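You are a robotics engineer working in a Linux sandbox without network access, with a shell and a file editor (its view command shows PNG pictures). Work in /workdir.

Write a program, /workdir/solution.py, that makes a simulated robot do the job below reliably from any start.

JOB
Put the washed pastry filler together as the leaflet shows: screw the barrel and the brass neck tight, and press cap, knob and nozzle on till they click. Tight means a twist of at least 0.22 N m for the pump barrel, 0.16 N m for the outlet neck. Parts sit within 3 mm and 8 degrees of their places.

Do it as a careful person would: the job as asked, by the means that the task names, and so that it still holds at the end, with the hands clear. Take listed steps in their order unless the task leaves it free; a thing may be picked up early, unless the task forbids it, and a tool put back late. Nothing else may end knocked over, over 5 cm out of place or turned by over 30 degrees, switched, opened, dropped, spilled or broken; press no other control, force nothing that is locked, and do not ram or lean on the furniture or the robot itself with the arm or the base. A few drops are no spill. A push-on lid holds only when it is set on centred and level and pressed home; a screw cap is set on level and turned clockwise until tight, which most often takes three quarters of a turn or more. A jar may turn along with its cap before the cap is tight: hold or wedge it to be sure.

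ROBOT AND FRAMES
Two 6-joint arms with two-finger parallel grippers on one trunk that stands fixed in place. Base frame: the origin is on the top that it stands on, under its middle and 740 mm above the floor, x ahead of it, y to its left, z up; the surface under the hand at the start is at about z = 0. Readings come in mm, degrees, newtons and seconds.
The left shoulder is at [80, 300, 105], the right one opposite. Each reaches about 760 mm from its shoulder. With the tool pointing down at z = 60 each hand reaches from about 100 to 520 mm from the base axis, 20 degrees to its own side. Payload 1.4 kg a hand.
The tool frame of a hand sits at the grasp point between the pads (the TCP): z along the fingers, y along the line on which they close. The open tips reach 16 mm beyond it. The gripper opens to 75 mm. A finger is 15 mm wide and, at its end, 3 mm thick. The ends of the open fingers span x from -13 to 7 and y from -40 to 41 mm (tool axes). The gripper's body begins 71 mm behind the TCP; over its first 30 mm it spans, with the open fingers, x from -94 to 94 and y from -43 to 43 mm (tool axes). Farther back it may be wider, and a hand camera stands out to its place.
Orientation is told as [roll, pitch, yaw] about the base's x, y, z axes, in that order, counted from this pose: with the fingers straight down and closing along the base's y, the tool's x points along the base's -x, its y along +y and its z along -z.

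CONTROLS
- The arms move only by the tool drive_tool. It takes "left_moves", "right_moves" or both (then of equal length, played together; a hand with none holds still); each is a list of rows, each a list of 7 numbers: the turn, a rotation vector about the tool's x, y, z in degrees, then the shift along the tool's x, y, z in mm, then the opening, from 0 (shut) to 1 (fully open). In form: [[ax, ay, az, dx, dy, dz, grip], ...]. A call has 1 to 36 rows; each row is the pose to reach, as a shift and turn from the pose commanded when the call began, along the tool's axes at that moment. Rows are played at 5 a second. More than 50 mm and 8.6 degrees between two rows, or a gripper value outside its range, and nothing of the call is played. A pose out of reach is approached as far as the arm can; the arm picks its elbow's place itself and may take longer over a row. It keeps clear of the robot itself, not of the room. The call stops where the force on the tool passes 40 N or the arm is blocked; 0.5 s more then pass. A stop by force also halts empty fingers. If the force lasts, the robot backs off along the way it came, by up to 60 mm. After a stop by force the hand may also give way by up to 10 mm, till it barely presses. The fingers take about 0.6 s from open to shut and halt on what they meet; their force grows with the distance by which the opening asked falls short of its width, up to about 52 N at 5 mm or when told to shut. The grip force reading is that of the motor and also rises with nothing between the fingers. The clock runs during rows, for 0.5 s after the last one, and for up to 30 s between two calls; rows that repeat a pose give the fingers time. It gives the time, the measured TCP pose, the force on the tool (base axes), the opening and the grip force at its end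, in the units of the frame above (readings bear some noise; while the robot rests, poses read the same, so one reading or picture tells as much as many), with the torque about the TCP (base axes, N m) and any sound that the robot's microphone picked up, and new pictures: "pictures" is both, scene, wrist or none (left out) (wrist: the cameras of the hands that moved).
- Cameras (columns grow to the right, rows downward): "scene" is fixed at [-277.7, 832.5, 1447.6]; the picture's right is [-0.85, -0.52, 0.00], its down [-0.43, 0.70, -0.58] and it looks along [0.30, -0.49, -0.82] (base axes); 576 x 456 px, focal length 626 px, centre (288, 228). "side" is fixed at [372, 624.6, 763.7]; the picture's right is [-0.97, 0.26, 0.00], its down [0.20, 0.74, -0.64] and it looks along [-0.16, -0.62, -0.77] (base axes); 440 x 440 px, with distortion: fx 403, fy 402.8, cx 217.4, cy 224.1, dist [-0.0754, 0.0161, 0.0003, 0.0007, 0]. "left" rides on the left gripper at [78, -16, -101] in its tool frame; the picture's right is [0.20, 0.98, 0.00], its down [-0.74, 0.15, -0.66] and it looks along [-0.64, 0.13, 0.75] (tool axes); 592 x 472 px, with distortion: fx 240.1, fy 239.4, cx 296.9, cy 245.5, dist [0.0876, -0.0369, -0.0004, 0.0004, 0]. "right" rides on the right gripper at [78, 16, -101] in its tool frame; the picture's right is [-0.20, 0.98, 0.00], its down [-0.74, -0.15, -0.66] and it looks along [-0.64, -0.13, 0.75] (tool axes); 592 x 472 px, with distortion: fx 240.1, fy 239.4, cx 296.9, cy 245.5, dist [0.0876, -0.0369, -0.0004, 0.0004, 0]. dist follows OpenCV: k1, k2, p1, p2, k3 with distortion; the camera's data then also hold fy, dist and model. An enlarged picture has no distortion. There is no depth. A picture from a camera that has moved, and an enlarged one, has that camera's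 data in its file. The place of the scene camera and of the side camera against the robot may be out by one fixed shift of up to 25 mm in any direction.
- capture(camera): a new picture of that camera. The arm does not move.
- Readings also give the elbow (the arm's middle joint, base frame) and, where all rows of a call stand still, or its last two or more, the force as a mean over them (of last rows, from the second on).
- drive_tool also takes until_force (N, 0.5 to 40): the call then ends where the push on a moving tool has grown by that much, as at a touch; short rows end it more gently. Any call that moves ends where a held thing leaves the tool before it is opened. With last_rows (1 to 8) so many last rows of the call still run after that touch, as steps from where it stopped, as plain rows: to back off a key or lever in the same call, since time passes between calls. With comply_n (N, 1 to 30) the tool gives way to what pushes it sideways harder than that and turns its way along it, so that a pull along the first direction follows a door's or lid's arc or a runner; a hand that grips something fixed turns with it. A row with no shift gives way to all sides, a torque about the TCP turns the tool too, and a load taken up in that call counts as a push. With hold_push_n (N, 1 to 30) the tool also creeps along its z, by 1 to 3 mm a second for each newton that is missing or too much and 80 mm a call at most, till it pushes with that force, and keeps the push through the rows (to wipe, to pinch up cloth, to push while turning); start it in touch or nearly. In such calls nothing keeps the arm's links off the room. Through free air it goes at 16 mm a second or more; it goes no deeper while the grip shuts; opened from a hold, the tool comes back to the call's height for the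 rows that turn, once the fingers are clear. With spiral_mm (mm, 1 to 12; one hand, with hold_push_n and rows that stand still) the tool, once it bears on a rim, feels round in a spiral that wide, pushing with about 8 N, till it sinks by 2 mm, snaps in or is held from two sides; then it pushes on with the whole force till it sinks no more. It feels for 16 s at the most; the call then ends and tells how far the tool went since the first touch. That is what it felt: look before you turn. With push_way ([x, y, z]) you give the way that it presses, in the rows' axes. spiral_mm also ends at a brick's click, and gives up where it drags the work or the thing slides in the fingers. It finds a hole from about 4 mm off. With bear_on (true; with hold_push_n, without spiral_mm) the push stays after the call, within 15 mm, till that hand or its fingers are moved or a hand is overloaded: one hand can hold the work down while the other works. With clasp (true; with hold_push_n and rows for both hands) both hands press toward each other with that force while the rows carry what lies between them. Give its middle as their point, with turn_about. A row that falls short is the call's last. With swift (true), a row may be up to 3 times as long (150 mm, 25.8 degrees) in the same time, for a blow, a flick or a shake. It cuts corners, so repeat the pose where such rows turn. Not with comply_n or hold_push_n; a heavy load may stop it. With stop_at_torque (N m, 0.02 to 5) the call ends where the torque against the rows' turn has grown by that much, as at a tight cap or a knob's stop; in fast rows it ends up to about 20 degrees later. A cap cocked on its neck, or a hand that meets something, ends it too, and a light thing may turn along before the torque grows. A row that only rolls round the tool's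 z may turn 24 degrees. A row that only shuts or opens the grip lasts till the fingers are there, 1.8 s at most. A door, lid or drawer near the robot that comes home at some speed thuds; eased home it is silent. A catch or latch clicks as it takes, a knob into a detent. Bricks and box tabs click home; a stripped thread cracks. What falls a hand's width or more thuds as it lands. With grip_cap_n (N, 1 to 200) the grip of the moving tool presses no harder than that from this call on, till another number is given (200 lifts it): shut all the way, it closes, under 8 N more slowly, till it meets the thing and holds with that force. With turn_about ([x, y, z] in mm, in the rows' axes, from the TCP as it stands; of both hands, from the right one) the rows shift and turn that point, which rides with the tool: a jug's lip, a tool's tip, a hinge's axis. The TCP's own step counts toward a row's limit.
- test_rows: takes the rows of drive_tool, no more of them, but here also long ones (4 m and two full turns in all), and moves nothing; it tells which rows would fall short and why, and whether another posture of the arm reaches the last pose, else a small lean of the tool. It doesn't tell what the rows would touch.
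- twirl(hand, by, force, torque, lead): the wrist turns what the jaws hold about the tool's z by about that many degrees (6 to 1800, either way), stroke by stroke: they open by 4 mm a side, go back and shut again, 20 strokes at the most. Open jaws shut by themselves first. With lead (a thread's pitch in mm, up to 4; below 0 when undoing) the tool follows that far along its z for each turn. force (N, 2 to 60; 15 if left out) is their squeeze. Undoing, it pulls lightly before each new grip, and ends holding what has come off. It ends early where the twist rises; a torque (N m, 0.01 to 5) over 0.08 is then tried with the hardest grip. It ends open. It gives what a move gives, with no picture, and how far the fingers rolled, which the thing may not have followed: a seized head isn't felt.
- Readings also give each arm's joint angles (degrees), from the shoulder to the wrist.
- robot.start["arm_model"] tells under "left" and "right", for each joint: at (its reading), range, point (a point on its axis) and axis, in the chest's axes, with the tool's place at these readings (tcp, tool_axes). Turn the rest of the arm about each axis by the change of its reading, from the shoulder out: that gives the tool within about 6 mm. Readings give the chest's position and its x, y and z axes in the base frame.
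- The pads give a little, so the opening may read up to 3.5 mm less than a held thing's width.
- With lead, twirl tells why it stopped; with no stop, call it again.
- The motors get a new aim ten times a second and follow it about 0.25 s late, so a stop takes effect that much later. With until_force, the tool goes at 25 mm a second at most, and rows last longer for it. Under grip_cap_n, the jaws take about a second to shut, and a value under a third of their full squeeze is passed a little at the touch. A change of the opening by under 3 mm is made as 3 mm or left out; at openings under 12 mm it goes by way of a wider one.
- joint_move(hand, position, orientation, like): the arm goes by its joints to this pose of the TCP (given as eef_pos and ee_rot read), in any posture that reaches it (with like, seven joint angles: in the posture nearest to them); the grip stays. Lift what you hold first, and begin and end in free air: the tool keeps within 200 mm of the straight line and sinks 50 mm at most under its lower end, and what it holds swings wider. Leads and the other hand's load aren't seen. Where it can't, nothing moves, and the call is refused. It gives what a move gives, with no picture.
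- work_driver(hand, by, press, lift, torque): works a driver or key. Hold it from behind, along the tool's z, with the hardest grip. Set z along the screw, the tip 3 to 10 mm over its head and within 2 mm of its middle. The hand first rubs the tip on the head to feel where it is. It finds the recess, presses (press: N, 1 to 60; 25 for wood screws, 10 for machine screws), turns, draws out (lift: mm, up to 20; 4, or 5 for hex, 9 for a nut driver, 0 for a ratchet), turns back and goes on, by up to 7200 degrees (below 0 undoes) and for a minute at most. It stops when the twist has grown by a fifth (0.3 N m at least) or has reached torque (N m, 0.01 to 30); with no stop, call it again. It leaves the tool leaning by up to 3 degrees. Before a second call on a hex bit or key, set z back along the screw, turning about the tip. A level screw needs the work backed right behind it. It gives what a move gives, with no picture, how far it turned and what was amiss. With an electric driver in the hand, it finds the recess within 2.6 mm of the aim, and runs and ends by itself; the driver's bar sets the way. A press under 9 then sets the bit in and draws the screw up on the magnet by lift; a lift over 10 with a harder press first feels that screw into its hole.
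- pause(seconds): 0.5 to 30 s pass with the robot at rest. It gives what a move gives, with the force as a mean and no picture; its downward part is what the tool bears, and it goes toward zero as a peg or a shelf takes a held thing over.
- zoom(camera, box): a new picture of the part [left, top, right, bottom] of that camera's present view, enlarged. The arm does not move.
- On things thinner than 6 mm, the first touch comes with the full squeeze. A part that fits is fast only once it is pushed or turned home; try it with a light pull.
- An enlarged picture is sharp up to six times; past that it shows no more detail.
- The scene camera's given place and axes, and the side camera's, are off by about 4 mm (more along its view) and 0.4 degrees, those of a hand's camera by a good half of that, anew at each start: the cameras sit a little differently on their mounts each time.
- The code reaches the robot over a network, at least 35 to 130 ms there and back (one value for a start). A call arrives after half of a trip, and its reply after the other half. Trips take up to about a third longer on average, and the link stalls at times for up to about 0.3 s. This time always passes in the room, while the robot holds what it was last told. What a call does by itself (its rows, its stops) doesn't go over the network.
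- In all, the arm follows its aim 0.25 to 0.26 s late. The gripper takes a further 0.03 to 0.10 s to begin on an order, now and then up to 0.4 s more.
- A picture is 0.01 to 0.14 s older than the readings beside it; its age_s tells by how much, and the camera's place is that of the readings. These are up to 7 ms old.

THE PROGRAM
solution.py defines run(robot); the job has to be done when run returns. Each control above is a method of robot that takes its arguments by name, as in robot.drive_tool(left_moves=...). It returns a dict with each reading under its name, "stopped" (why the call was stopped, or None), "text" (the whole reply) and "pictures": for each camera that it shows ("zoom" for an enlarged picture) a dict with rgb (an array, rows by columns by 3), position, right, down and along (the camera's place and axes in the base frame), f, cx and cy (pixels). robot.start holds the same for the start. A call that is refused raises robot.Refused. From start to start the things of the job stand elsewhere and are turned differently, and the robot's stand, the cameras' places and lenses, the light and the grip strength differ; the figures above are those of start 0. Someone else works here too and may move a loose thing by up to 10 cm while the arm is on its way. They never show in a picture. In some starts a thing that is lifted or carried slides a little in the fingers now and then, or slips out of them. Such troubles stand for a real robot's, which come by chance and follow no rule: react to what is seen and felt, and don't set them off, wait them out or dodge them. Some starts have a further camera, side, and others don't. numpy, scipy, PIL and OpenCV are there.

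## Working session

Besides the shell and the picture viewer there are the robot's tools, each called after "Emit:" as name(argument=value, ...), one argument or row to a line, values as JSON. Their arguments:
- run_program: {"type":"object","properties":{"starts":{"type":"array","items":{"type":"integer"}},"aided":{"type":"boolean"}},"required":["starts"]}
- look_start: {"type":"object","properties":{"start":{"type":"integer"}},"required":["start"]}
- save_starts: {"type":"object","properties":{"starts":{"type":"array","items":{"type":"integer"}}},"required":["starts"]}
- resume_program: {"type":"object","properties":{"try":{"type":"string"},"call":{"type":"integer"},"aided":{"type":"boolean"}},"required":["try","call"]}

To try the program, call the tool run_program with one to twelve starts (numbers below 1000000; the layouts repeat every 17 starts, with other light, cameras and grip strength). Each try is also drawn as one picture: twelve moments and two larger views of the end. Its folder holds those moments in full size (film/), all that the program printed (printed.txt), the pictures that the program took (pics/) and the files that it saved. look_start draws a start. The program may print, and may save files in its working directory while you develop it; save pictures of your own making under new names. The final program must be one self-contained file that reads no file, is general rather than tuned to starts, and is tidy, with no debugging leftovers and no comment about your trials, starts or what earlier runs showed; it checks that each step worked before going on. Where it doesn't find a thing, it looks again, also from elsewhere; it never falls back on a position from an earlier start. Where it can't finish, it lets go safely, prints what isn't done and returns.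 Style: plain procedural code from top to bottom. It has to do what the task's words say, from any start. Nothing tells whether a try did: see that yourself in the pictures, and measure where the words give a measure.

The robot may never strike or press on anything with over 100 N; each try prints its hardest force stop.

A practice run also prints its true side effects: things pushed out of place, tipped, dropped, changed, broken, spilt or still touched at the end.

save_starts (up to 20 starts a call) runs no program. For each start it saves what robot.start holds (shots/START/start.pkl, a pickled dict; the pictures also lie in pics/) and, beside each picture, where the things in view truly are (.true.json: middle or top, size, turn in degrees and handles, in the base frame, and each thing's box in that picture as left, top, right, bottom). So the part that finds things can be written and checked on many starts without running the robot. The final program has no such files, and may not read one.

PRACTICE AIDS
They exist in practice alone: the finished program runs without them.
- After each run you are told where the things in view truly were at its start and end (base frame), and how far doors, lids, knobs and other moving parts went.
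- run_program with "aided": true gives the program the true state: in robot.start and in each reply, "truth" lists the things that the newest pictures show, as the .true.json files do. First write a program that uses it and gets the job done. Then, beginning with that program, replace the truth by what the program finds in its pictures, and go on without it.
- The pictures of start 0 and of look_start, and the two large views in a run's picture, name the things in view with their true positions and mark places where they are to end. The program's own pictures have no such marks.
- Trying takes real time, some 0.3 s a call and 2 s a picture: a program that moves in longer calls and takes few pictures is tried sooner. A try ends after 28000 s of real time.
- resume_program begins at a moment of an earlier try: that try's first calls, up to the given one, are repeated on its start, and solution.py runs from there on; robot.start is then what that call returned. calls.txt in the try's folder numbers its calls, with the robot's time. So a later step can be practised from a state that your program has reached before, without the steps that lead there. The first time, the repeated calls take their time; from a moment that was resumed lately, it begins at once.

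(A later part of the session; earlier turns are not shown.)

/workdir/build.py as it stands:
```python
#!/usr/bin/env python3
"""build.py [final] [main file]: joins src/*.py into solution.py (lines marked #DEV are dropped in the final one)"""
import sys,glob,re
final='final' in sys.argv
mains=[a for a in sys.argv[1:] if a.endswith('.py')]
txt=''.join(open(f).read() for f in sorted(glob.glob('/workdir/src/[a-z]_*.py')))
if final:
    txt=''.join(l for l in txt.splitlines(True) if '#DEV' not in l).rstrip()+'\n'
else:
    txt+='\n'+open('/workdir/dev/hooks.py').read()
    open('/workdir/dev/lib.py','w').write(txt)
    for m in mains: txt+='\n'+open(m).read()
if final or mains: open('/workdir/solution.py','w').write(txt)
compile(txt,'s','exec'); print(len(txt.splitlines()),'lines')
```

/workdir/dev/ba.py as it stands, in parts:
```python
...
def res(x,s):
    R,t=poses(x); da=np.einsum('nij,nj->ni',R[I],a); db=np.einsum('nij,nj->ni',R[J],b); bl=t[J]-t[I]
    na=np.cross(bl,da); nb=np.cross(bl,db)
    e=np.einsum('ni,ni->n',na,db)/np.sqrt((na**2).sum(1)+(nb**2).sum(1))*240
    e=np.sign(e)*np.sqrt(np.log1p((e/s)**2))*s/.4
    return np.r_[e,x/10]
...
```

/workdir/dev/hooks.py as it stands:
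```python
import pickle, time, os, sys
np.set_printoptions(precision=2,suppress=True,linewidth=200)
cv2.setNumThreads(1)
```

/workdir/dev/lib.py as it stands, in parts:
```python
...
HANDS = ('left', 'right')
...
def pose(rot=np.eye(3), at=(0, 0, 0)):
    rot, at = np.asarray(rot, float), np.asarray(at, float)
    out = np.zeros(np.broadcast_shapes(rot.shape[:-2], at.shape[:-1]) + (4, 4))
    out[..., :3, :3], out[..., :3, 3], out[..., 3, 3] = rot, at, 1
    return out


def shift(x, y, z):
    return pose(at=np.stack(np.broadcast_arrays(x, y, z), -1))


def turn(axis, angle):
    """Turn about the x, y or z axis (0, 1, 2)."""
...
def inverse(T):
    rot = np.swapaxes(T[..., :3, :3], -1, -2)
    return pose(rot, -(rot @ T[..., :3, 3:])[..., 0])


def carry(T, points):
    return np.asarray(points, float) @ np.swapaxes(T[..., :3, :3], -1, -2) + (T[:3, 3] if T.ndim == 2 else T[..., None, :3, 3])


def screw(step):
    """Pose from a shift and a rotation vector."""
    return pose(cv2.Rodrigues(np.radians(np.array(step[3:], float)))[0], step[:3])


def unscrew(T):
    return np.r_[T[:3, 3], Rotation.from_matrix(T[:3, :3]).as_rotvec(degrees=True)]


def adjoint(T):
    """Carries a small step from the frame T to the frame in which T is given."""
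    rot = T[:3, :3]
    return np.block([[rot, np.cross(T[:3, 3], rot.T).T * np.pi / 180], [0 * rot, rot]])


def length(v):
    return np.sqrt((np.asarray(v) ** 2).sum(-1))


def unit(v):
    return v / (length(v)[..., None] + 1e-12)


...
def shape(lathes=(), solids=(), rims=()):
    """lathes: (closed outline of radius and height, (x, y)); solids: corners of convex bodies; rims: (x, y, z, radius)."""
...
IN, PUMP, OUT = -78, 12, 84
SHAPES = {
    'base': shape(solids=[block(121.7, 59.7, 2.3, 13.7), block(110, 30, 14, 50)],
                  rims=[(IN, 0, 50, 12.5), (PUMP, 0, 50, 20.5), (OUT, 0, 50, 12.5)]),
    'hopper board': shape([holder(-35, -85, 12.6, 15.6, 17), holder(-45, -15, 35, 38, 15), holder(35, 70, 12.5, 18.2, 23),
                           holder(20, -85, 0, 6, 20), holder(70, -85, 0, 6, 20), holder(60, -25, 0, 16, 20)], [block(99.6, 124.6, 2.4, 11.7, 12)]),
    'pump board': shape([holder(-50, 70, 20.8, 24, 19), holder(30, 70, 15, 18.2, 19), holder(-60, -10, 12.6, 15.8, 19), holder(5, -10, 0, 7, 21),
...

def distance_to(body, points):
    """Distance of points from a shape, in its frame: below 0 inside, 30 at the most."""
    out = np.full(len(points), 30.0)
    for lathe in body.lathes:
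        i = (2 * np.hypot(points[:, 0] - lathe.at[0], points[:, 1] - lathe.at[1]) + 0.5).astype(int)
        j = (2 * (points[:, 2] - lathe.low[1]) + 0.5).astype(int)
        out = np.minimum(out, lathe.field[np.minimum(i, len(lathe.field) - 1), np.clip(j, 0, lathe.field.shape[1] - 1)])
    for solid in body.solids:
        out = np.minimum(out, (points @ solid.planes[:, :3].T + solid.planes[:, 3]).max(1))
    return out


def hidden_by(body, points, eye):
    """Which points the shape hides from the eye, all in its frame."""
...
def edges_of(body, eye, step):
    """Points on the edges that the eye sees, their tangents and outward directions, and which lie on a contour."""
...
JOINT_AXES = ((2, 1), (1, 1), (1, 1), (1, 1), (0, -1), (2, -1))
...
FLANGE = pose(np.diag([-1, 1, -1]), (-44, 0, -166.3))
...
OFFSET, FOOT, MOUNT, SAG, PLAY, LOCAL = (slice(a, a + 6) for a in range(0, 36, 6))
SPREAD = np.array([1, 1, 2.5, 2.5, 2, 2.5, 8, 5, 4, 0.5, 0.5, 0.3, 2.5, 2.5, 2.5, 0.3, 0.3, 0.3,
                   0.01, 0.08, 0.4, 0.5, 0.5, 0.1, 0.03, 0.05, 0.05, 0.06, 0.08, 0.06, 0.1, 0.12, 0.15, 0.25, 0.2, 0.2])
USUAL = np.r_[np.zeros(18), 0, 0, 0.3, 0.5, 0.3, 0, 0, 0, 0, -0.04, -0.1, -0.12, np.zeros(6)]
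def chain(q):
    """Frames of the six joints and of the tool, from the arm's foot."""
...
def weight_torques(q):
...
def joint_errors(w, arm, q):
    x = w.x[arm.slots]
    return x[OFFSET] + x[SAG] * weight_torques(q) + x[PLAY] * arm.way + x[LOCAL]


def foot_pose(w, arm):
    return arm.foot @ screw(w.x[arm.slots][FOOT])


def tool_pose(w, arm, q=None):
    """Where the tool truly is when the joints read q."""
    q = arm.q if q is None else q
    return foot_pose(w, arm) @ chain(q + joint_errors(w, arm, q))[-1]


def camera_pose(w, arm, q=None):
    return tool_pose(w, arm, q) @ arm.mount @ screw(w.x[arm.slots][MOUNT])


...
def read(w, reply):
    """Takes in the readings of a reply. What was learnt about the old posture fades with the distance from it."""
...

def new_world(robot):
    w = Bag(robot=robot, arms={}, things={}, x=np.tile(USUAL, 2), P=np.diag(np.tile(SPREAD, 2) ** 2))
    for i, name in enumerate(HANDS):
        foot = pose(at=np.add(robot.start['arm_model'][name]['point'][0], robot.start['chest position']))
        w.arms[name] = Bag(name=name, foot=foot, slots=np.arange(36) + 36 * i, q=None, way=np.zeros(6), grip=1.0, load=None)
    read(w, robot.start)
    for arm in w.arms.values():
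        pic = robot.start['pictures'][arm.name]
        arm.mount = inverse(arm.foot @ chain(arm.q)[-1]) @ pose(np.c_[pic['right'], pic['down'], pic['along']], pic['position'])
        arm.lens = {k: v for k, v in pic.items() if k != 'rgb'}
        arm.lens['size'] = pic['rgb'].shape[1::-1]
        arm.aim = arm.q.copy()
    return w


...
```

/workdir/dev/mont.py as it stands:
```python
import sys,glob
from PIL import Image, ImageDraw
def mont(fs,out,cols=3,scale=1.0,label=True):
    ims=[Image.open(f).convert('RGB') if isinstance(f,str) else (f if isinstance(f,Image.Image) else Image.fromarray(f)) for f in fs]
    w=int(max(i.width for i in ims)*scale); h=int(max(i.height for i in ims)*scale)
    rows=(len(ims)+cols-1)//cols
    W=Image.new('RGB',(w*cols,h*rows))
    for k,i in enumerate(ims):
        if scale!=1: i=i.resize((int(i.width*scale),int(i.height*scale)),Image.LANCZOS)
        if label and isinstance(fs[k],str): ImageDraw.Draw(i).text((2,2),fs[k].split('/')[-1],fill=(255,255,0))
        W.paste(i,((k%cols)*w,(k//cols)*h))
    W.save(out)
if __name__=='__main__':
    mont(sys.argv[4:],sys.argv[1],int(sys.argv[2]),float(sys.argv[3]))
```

View /tmp/a.png

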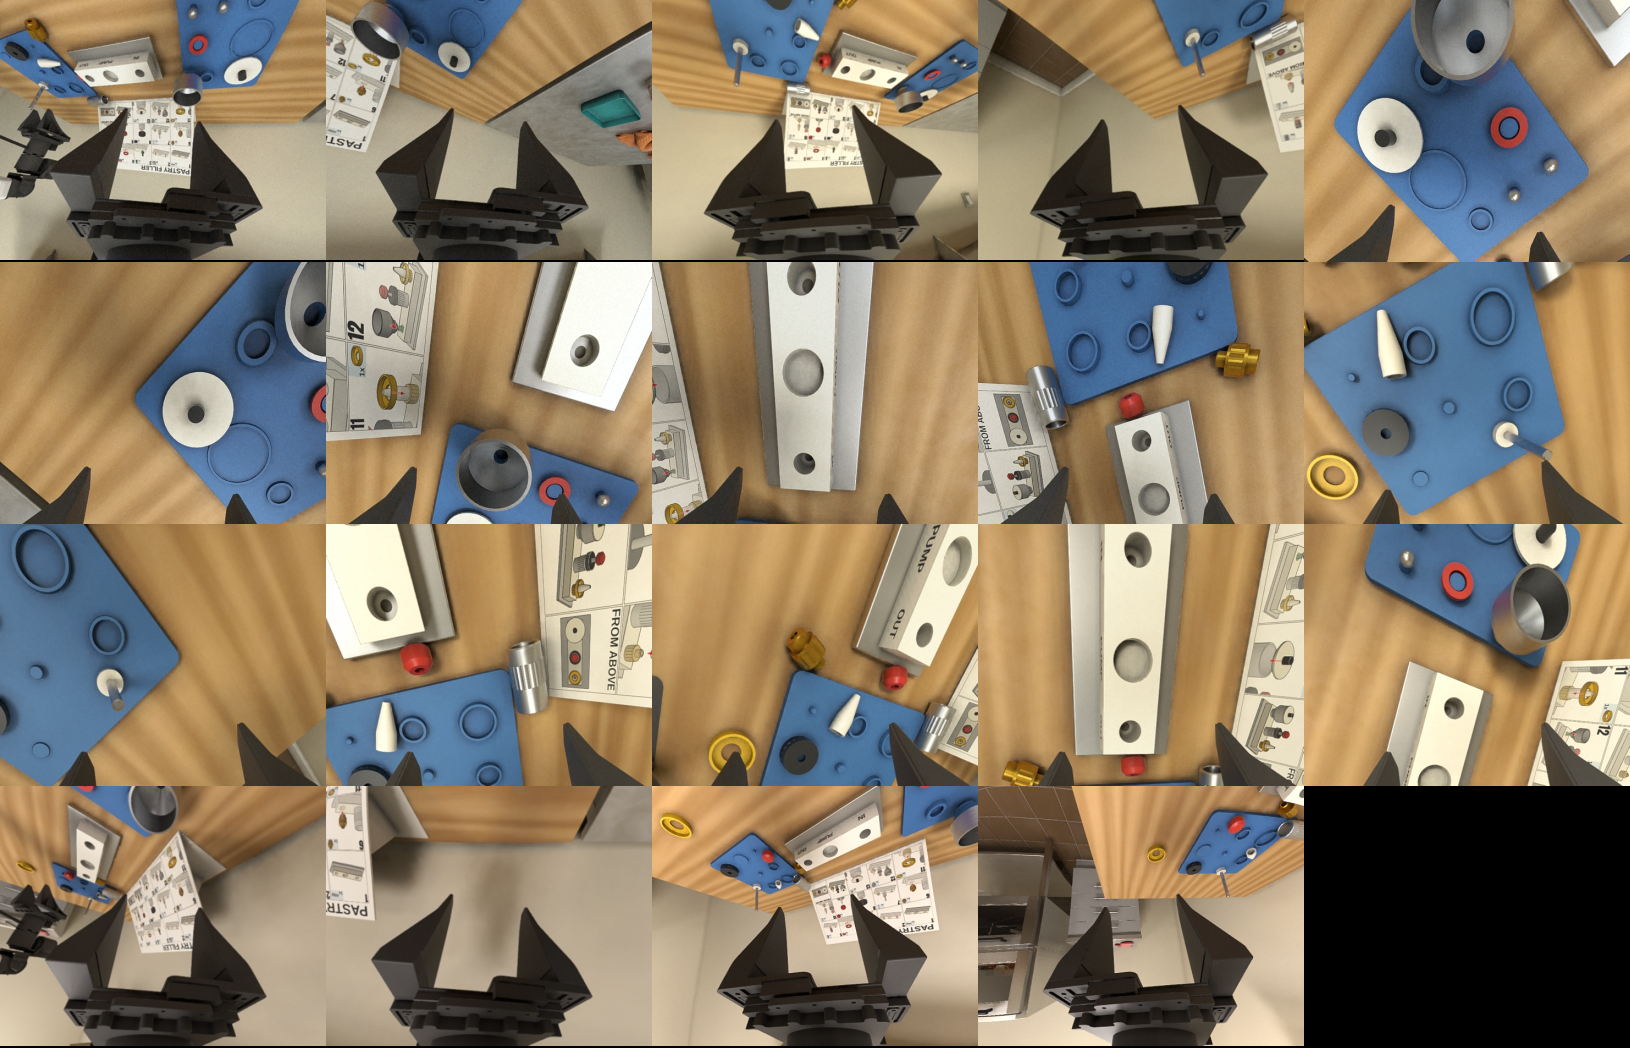

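View /tmp/b.png

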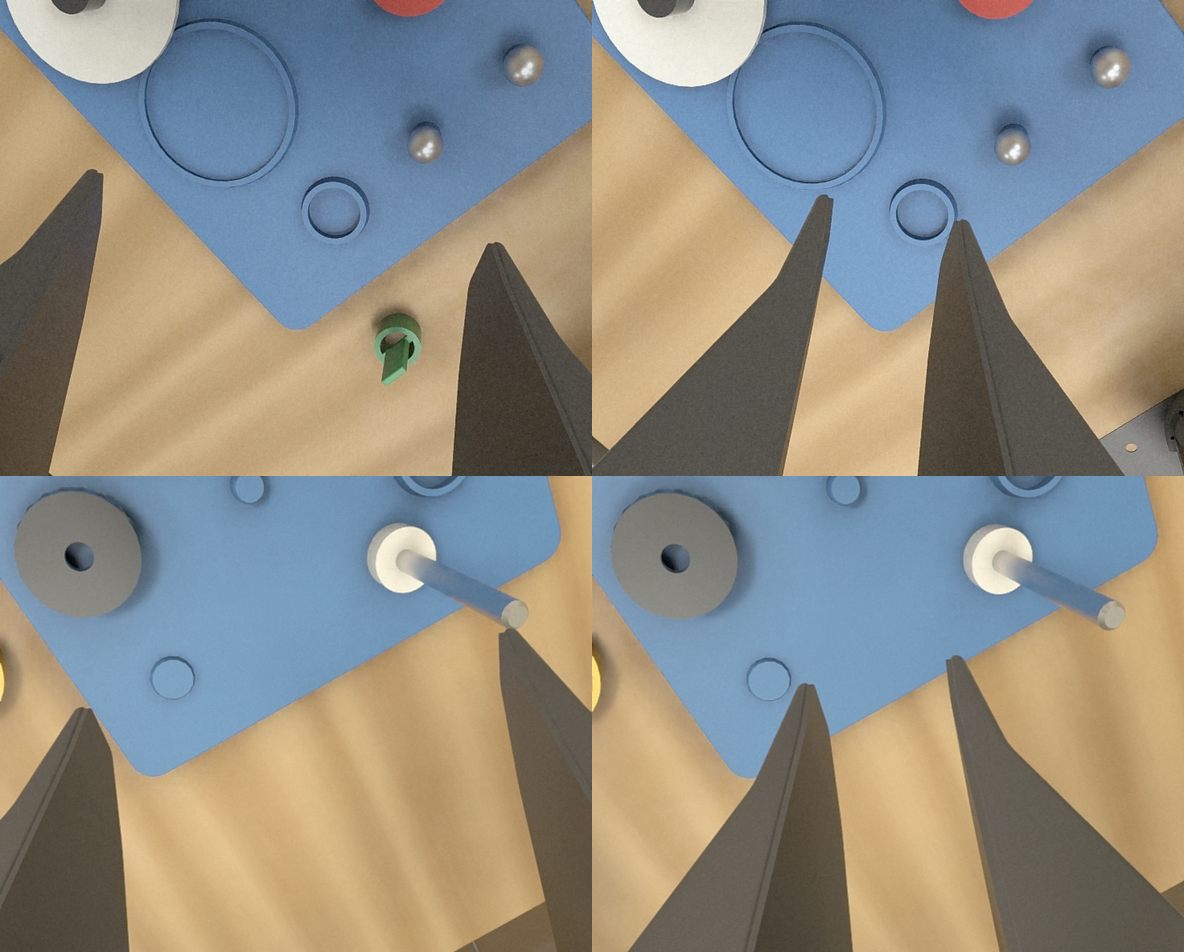

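```bash
cd /workdir; cat > src/d_see.py <<'E'
# ---------------------------------------------------------------- seeing

FINGER = [(x, y, z) for z, back, thick in ((16, -10, 3), (-12, -31, 7)) for x in (back, 7) for y in (0, thick)]
ROOT = [(x, y, z) for z, back, thick in ((-12, -31, 7), (-50, -73, 23), (-60, -98, 24)) for x in (back, 7) for y in (0, thick)]
FINGERS = [shape(solids=[np.multiply(FINGER, (1, side, 1))]) for side in (1, -1)]
ROOTS = [shape(solids=[np.multiply(ROOT, (1, side, 1))]) for side in (1, -1)]
PALM = shape(solids=[[(x, y, z) for x in (-100, 14) for y in (-64, 64) for z in (-54, -140)]])


def picture(w, arm, box=None):
    """A picture from the arm's camera: the whole view, or a box of it enlarged."""
    reply = w.robot.capture(camera=arm.name) if box is None else w.robot.zoom(camera=arm.name, box=[int(v) for v in box])
    shot = reply['pictures'][arm.name if box is None else 'zoom']
    rgb = cv2.GaussianBlur(shot['rgb'].astype(np.float32) / 255, (0, 0), 0.7)
    return Bag(arm=arm, lens=lens_of(shot), rgb=rgb, lab=cv2.cvtColor(rgb, cv2.COLOR_RGB2Lab), gap=arm.gap, tints={}, pose=camera_pose(w, arm))


def project(lens, points):
    """Pixels of points in the camera's frame, and which of them are in the picture."""
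    flat = points[..., :2] / np.maximum(points[..., 2:], 1)
    square = np.minimum((flat ** 2).sum(-1, keepdims=True), 2.6)
    pixels = lens.centre + lens.focal * flat * (1 + square * (lens.bend[0] + square * lens.bend[1]))
    return pixels, (points[..., 2] > 20) & (pixels > 3).all(-1) & (pixels < lens.size - 3).all(-1)


def sample(image, pixels):
    flat = (pixels - 0.5).astype(np.float32).reshape(-1, 2)
    flat = np.resize(flat, (len(flat) // 1000 + 1, 1000, 2))
    out = cv2.remap(image, flat, None, cv2.INTER_LINEAR, borderMode=cv2.BORDER_REPLICATE)
    return out.reshape(-1, *image.shape[2:])[:pixels.size // 2].reshape(pixels.shape[:-1] + image.shape[2:])


def tint(pic, colour):
    return np.ones(pic.rgb.shape[:2], np.float32)


def hand_in_view(w, pic):
    """The shapes of the gripper and their poses as its camera sees them."""
    tool = inverse(pic.arm.mount @ screw(w.x[pic.arm.slots][MOUNT]))
    sides = [tool @ shift(0, side * pic.gap / 2, 0) for side in (1, -1)]
    return [*zip(FINGERS, sides), *zip(ROOTS, sides), (PALM, tool)]


def in_front(blockers, points):
    """Which points, in the camera's frame, are hidden by the blockers."""
    hit = np.zeros(len(points), bool)
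    for body, T in blockers:
        middle = carry(T, body.middle)
        near = ~hit & (length(np.cross(unit(points), middle)) < body.size) & (length(points) > length(middle) - body.size)
        if near.any():
            back = inverse(T)
            hit[near] = hidden_by(body, carry(back, points[near]), back[:3, 3])
    return hit


def visible_edges(pic, body, T, blockers):
    """The edge points of a shape in a picture, and how a small step of the shape moves them outward."""
    eye = inverse(T)[:3, 3]
    scale = pic.lens.focal[0] / length(eye - body.middle)
    points, tangents, outward, contour = edges_of(body, eye, max(4 / scale, body.size / 25))
    pixels, ok = project(pic.lens, carry(T, points))
    ok[ok] = ~in_front(blockers, carry(T, points[ok] + 0.5 * outward[ok]))
    points, pixels = points[ok], pixels[ok]
    slopes = np.stack([project(pic.lens, carry(T, points + 0.01 * axis))[0] - pixels for axis in np.eye(3)], -1) * 100
    normals = unit(np.einsum('nij,nj->ni', slopes, tangents[ok]))[:, ::-1] * [-1, 1]
    pull = np.einsum('ni,nij->nj', normals, slopes)
    sign = np.where((pull * outward[ok]).sum(1) < 0, -1, 1)[:, None]
    return Bag(pixels=pixels, normals=normals * sign, weight=np.where(contour[ok], 1, 0.4), contour=contour[ok], scale=scale, share=ok.mean(),
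               slope=np.c_[pull, np.cross(points, pull) * np.pi / 180] * sign)


def edge_marks(pic, edges, reach, colour):
    """Offsets and strengths of the clearest edges along each normal that have the colour on their inner side."""
    offsets = np.arange(-reach - 3, reach + 4.0)
    spots = edges.pixels[:, None] + offsets[:, None] * edges.normals[:, None]
    aside = 1.5 * edges.normals[:, None, ::-1] * [-1, 1]
    values = (sample(pic.lab, spots - aside) + sample(pic.lab, spots) + sample(pic.lab, spots + aside)) / 3
    change = length(values[:, 3:-1] - values[:, 1:-3])
    a, b, c = change[:, :-2], change[:, 1:-1], change[:, 2:]
    strength = np.where((b >= a) & (b > c), b * b / (b * b + 36), 0) * (0.25 + 0.75 * sample(tint(pic, colour), spots[:, :-6] + 0.5 * edges.normals[:, None]))
    places = offsets[3:-3] + 0.5 * (a - c) / np.minimum(a - 2 * b + c, -1e-6)
    best = np.argsort(-strength, axis=1)[:, :3 + reach // 10]
    return np.take_along_axis(places, best, 1), np.take_along_axis(strength, best, 1)


def fit(pic, body, colour, T, doubt, blockers):
    """Lays the edges of a shape that is expected at T, with the covariance doubt, on those of the picture.

    Returns the step from T, the information that the picture gives on it, and how well the edges agree."""
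    step, firmness, rng = np.zeros(6), np.linalg.inv(doubt), np.random.default_rng(0)
    for stage in range(3):
        edges = visible_edges(pic, body, T @ screw(step), blockers)
        if len(edges.pixels) < 12:
            return None
        J, fine = edges.slope, max(0.6, 0.2 * edges.scale)
        spread = np.percentile(np.sqrt(((J @ doubt) * J).sum(1)), 85) if stage == 0 else 2.5 * fine / stage
        places, strength = edge_marks(pic, edges, int(np.clip(2.8 * spread + 2 * fine, 4, 70)), colour)
        tries = np.zeros((1, 6))
        if spread > 3 * fine:
            tries = np.r_[tries, rng.multivariate_normal(np.zeros(6), doubt, int(min(60, 4 * spread / fine)))]
        for blur in np.geomspace(max(fine, 0.45 * spread), fine, 12 if len(tries) > 1 else 5):
            misses = places - (tries @ J.T)[..., None]
            likely = strength * np.exp(-0.5 * (misses / blur) ** 2)
            share = likely / (likely.sum(-1, keepdims=True) + 0.25) * edges.weight[:, None] / (6 * blur * blur)
            information = (J.T * share.sum(-1)[:, None]) @ J
            tries = np.linalg.solve(information + firmness, ((share * places).sum(-1) @ J - firmness @ step)[..., None])[..., 0]
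        agree = (strength * np.exp(-0.5 * ((places - (tries @ J.T)[..., None]) / (1.5 * fine)) ** 2)).max(-1) @ edges.weight
        best = np.argmax(agree - (((tries + step) @ firmness) * (tries + step)).sum(1))
        step = step + tries[best]
        if len(tries) == 1 and np.abs(J @ tries[0]).max() < 2 * fine:
            break
    return Bag(step=step, information=information[best], match=agree[best] / edges.weight.sum(), count=edges.weight.sum(),
               share=edges.share, surprise=step @ firmness @ step)


def camera_slopes(w, arm):
    """How the camera moves, in the world, with each unknown of its arm."""
    foot = foot_pose(w, arm)
    frames = chain(arm.q + joint_errors(w, arm, arm.q))
    joints = np.array([sign * adjoint(foot @ frame)[:, 3 + axis] for frame, (axis, sign) in zip(frames, JOINT_AXES)]).T
    return np.c_[joints, adjoint(foot), adjoint(camera_pose(w, arm)), joints * weight_torques(arm.q), joints * arm.way, joints]


def place_of(w, thing):
    return tool_pose(w, thing.holder) @ thing.T if thing.holder else thing.T


def about_middle(body, spread):
    """Covariance of a pose whose middle and turn are unsure by so much."""
    move = adjoint(pose(at=body.middle))
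    return move @ np.diag(np.square(np.array(spread, float))) @ move.T


def put(w, thing, T, spread, holder=None):
    """Believes a thing to be at T, in the world or in the holder's tool frame, apart from all that was known before."""
    thing.T, thing.holder = T, holder
    w.P[thing.slots] = w.P[:, thing.slots] = 0
    w.P[np.ix_(thing.slots, thing.slots)] = about_middle(thing.body, spread)


def unsettle(w, thing, spread):
    w.P[np.ix_(thing.slots, thing.slots)] += about_middle(thing.body, spread)


def expect(w, pic, thing):
    """The pose of a thing in the camera's frame, how it hangs on the unknowns, and what may hide it."""
    arm, back = pic.arm, inverse(camera_pose(w, pic.arm))
    T = back @ place_of(w, thing)
    A = np.zeros((6, len(w.x)))
    A[:, thing.slots] = np.eye(6)
    if thing.holder:
        A[:, arm.slots[MOUNT]] = -adjoint(inverse(T))
    else:
        A[:, arm.slots] = -adjoint(inverse(thing.T)) @ camera_slopes(w, arm)
    others = [(other.body, back @ place_of(w, other)) for other in w.things.values() if other is not thing and other.T is not None]
    return T, A, hand_in_view(w, pic) + others


def doubt_of(w, body, A):
    return A @ w.P @ A.T + about_middle(body, [0.2] * 3 + [12 / body.size] * 3)


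def learn(w, A, doubt, found):
    """Kalman update of the arms' errors and the things' poses from one fit."""
    link = w.P @ A.T
    w.x += link @ np.linalg.solve(doubt, found.step)
    w.P -= link @ np.linalg.solve(np.eye(6) + found.information @ doubt, found.information) @ link.T
    w.P = (w.P + w.P.T) / 2
    for thing in w.things.values():
        if thing.T is not None:
            thing.T = thing.T @ screw(w.x[thing.slots])
        w.x[thing.slots] = 0


def follow(w, pic, thing):
    """Fits one thing in the picture and, if it agrees, learns from it. Returns the fit, or None if it is out of sight."""
    T, A, blockers = expect(w, pic, thing)
    doubt = doubt_of(w, thing.body, A)
    found = fit(pic, thing.body, thing.colour, T, doubt, blockers)
    if found:
        found.good = found.match > 0.36 and found.surprise < 40 and (found.share > 0.4 or found.count > 50)
        if found.good:
            learn(w, A, doubt, found)
            pic.pose = camera_pose(w, pic.arm)
    return found


def follow_fingers(w, pic):
    """Learns how the camera sits on the hand from the fingers in its picture."""
    for side in (0, 1):
        hand = hand_in_view(w, pic)
        body, T = hand.pop(side)
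        A = np.zeros((6, len(w.x)))
        A[:, pic.arm.slots[MOUNT]] = -adjoint(inverse(T))
        doubt = doubt_of(w, body, A)
        found = fit(pic, body, 'black', T, doubt, hand)
        if found and found.match > 0.4:
            learn(w, A, doubt, found)


E
python3 - <<'E'
import re
s=open('/workdir/src/c_arm.py').read()
i=s.index('def new_world')
s=s[:i]+'''def lens_of(shot):
    return Bag(focal=np.array([shot['f'], shot.get('fy', shot['f'])]), centre=np.array([shot['cx'], shot['cy']]),
               bend=shot.get('dist', (0, 0)), size=np.array(shot['rgb'].shape[1::-1]))


def new_world(robot):
    """All that is known: w.x holds the errors of both arms and a step for each thing, w.P their covariance."""
    spare = np.zeros(6 * len(KINDS))
    w = Bag(robot=robot, arms={}, things={}, x=np.r_[USUAL, USUAL, spare], P=np.diag(np.r_[SPREAD, SPREAD, spare] ** 2))
    for i, (name, (kind, colour)) in enumerate(KINDS.items()):
        w.things[name] = Bag(name=name, kind=kind, body=SHAPES[kind], colour=colour, slots=np.arange(6) + 72 + 6 * i, T=None, holder=None, fitted=False)
    for i, name in enumerate(HANDS):
        foot = pose(at=np.add(robot.start['arm_model'][name]['point'][0], robot.start['chest position']))
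        w.arms[name] = Bag(name=name, foot=foot, slots=np.arange(36) + 36 * i, q=None, way=np.zeros(6), grip=1.0, load=None)
    read(w, robot.start)
    for arm in w.arms.values():
        shot = robot.start['pictures'][arm.name]
        arm.mount = inverse(arm.foot @ chain(arm.q)[-1]) @ pose(np.c_[shot['right'], shot['down'], shot['along']], shot['position'])
        arm.mount = screw(unscrew(arm.mount))
        arm.lens = lens_of(shot)
    return w


'''
open('/workdir/src/c_arm.py','w').write(s)
s=open('/workdir/src/b_shapes.py').read()
s=s.replace('''

def distance_to''','''KINDS = {name: (name.split(' for ')[0], colour) for name, colour in (
    ('hopper board', 'blue'), ('pump board', 'blue'), ('base', 'white'), ('leaflet', 'white'), ('cover', 'white'), ('hopper', 'steel'),
    ('collar', 'yellow'), ('cap', 'black'), ('gasket', 'red'), ('knob', 'red'), ('cage', 'green'), ('neck', 'brass'), ('nozzle', 'white'),
    ('piston', 'white'), ('barrel', 'steel'), ('ball for IN', 'steel'), ('ball for OUT', 'steel'))}


def distance_to''',1)
open('/workdir/src/b_shapes.py','w').write(s)
E
cat >> dev/hooks.py <<'E'
def short(n): return n if 'board' in n else n.split()[-1]
def truth_poses(truth):
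    """name -> candidate poses from a truth list"""
    out={}; nb=0
    for t in truth:
        n=short(t['name']); c=np.array(t['centre'],float)
        if n=='ball': n=('ball for IN','ball for OUT')[nb]; nb+=1
        if n in ('base','hopper board','pump board','leaflet'): out[n]=[shift(c[0],c[1],0)@turn(2,t['yaw'])]; continue
        b=SHAPES[KINDS[n][0]]
        if t['tilt']<3 or t['tilt']>177 or 'ball' in n: out[n]=[pose(at=c)@turn(2,t['yaw'])@turn(0,0 if 'ball' in n else t['tilt'])@pose(at=-b.middle)]
        else: out[n]=[pose(at=c)@turn(2,a)@turn(1,t['tilt'])@turn(2,s)@pose(at=-b.middle) for a in range(0,360,20) for s in ((0,60,120) if n=='cage' else (0,))]
    return out
def overlay(w,pic,names=None,k=1,fingers=True):
    im=cv2.resize((255*pic.rgb**.8).astype(np.uint8),None,fx=k,fy=k,interpolation=cv2.INTER_CUBIC); back=inverse(pic.pose); hand=hand_in_view(w,pic)
    items=[(t.body,inverse(pic.arm.mount@screw(w.x[pic.arm.slots][MOUNT]))@t.T if t.holder else back@t.T) for t in w.things.values() if t.T is not None and t.holder in (None,pic.arm)]
    items=items+hand
    for i,(b,T) in enumerate(items[:-3 if fingers else -5]):
        e=visible_edges(pic,b,T,items[:i]+items[i+1:])
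        for (u,v),c in zip(e.pixels*k,e.contour): im[int(v),int(u):int(u)+2]=(0,255,0) if c else (255,0,255)
    return im
E
cat > dev/replay.py <<'E'
from lib import *
from mont import mont
import glob
class Fake:
    def __init__(s,st): s.start=st
    def capture(s,camera): return {'pictures':{camera:s.shot}}
    def zoom(s,camera,box): return {'pictures':{'zoom':s.shot}}
def load(s):
    st,out=pickle.load(open(sorted(glob.glob(f'/workdir/runs/01[12]_start{s}/log.pkl'))[-1],'rb')); w=new_world(Fake(st)); tr={}
    for t in [st['truth']]+[o['truth'] for o in out]:
        if t and sum('ball' in x['name'] for x in t)!=1:
            for x in t: tr[(x['name'],tuple(np.round(np.array(x['centre'])/20)) if 'ball' in x['name'] else 0)]=x
    return w,out,list(tr.values())
def goto(w,o):
    arm=w.arms[o['arm']]; rep={}
    for a in w.arms.values():
        T=a.foot@chain(o['q'] if a is arm else a.q)[-1]
        rep.update({a.name+'_ee_rot':Rotation.from_matrix(T[:3,:3]@FLANGE[:3,:3]).as_euler('xyz',degrees=True),a.name+'_eef_pos':T[:3,3],a.name+'_finger_gap':o['gap'],a.name+'_force':[0,0,0]})
    read(w,rep); arm.way=o['way']; w.robot.shot=dict(o['pic'],rgb=cv2.imdecode(o['pic']['rgb'],1))
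    return picture(w,arm,None if 'dist' in o['pic'] and o['pic']['f']<300 else [0,0,1,1])
E
cat > /tmp/t1.py <<'E'
import sys; sys.path.insert(0,'/workdir/dev')
from replay import *
ims=[]
for s in map(int,sys.argv[1:]):
    w,out,tr=load(s); tp=truth_poses(tr); t0=time.time()
    for n,Ts in tp.items():
        if len(Ts)==1 and n!='leaflet': put(w,w.things[n],Ts[0],[.4,.4,.1,.05,.05,.4] if 'b' in n and 'ba' not in n or n=='base' else [.5,.5,.5,1,1,1])
    for o in out:
        if o['tag']=='first': continue
        pic=goto(w,o); C0=pic.pose; line=''
        for t in w.things.values():
            if t.T is not None:
                f=follow(w,pic,t)
                if f: line+=' %s %.2f/%d%s'%(t.name[:4],f.match,f.surprise,'' if f.good else '!')
        print(o['arm'][0],o['tag'][0][0],unscrew(inverse(C0)@pic.pose).round(1),line)
        if o['tag']=='finger' or o['tag']==('zoom',150,90): ims.append(overlay(w,pic))
    for a in w.arms.values(): print(w.x[a.slots],np.sqrt(np.diag(w.P))[a.slots[MOUNT]])
    print(time.time()-t0)
mont(ims,'/tmp/a.png',3)
E
python3 build.py; OMP_NUM_THREADS=1 python3 /tmp/t1.py 0
```

```text
617 lines
l w [-3.   4.7 -9.2  1.7  1.4  0.3]  hopp 0.55/1 base 0.53/0! cove 0.89/0 hopp 0.60/1 gask 0.91/0 cage 0.60/0 ball 0.35/0! ball 0.10/0!
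l z [-1.   0.2 -0.6 -0.   0.2  0.1]  hopp 0.60/1 base 0.47/0! cove 0.82/0 hopp 0.60/0 gask 0.93/0 ball 0.46/0 ball 0.27/0!
l f [ 0.1 -0.1 -0.1 -0.   0.  -0.1]  hopp 0.50/0 cove 0.84/0 gask 0.97/0! cage 0.71/1 ball 0.47/0 ball 0.33/0!
l f [-0.1  0.1  0.1  0.   0.   0. ]  hopp 0.49/1 cove 0.85/1 gask 0.95/0! ball 0.43/0 ball 0.30/0!
l w [ 1.5  1.  -1.8  0.2 -0.3  0.4]  hopp 0.58/2 base 0.42/0! cove 0.91/1 hopp 0.69/0 gask 0.82/0 cage 0.63/1 ball 0.32/0! ball 0.16/0!
l z [-0.1 -0.3 -0.3 -0.  -0.   0.1]  hopp 0.55/1 cove 0.94/0 hopp 0.63/0 gask 0.62/0!
l w [-1.   1.2  1.2 -0.1  0.2  0.1]  hopp 0.66/1 base 0.69/2 cove 0.83/0 hopp 0.67/2 gask 0.84/0 ball 0.43/0
l z [-0.2 -1.2  0.2 -0.2  0.   0.1]  hopp 0.76/0 base 0.55/1 cove 0.44/0! hopp 0.72/0 gask 0.71/0 ball 0.49/0
l w [ 0.4 -0.9  0.5 -0.2  0.1  0.1]  hopp 0.63/0 base 0.79/0 hopp 0.66/0 gask 0.81/0 ball 0.36/0! ball 0.15/0!
l z [-0.3  0.3 -0.3  0.1  0.   0. ]  hopp 0.72/0! base 0.76/0
l w [-0.4 -0.2  1.5 -0.4 -0.  -0. ]  pump 0.56/3 base 0.73/0
l z [ 0.3 -0.7 -0.4 -0.1 -0.1  0. ]  pump 0.58/3 base 0.63/4 cap 0.56/0!
r w [-10.2   8.9  -4.1   1.9   4.1  -1.9]  pump 0.62/4 coll 0.67/2 cap 0.73/0 pist 0.68/1
r z [ 0.7  0.6 -0.1  0.1 -0.2 -0. ]  pump 0.66/1 coll 0.75/3 cap 0.76/0 pist 0.68/0
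r f [ 0.2  0.1  0.   0.  -0.  -0. ]  pump 0.66/0 coll 0.53/0! cap 0.74/0 pist 0.62/0
r f [-0.  -0.1 -0.2  0.   0.  -0. ]  pump 0.36/1! coll 0.67/0! cap 0.75/3 pist 0.48/8
r w [-0.7  0.7  0.9 -0.1 -0.1 -0.4]  pump 0.64/2 base 0.72/0! coll 0.69/0 cap 0.63/0 pist 0.73/0
r z [-0.1  0.4 -0.2  0.   0.   0. ]  pump 0.62/0 cap 0.61/0! pist 0.73/2
r w [ 3.7  0.6  3.1 -0.4 -0.  -0. ]  pump 0.55/7 base 0.76/4 coll 0.67/0 cap 0.63/0 pist 0.84/0
r z [ 0.4 -0.4  0.5 -0.1 -0.1 -0.1]  pump 0.65/2 base 0.70/0 cap 0.82/0!
r w [-0.9 -0.5 -1.3 -0.2  0.7  0. ]  pump 0.59/3 base 0.66/2 coll 0.73/0 cap 0.72/0 pist 0.79/0
r z [ 0.   0.6 -0.3  0.1  0.  -0.1]  pump 0.57/0 base 0.58/3 coll 0.79/0 cap 0.74/0
r w [ 1.1 -0.2  0.8 -0.2  0.1  0.1]  pump 0.57/1 base 0.81/0
r z [ 0.6 -0.3 -0.3 -0.  -0.1 -0. ]  pump 0.84/0! base 0.72/3
r w [ 0.9 -0.8  1.1 -0.2  0.2 -0.1]  hopp 0.64/2 base 0.79/1 cove 0.63/0 hopp 0.65/0 gask 0.81/0 ball 0.24/0!
r z [ 0.1 -0.3 -0.4 -0.   0.  -0. ]  hopp 0.53/5 base 0.67/2 cove 0.87/0 hopp 0.77/1 gask 0.81/0 ball 0.40/0
[ 0.52 -0.07 -0.76  1.96  2.14  0.12  8.77  0.06  1.   -0.12 -0.68  0.05 -0.43  0.46 -0.71 -0.1   0.05  0.07  0.    0.03  0.25  0.56  0.46  0.   -0.02 -0.    0.   -0.03 -0.16 -0.04  0.    0.02  0.01
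  0.11 -0.1   0.08] [1.48 1.86 1.65 0.27 0.28 0.27]
[-0.23 -0.26 -1.38  1.1  -1.   -4.31  0.22  0.21 -5.01  0.04 -0.81 -0.02  2.36  0.98  3.35  0.24  0.13 -0.    0.    0.11  0.14  0.33  0.5  -0.   -0.02  0.02 -0.01 -0.05 -0.14 -0.06 -0.01  0.03 -0.07
  0.03  0.21 -0.15] [1.48 1.53 1.43 0.26 0.26 0.27]
1.7704505920410156
```

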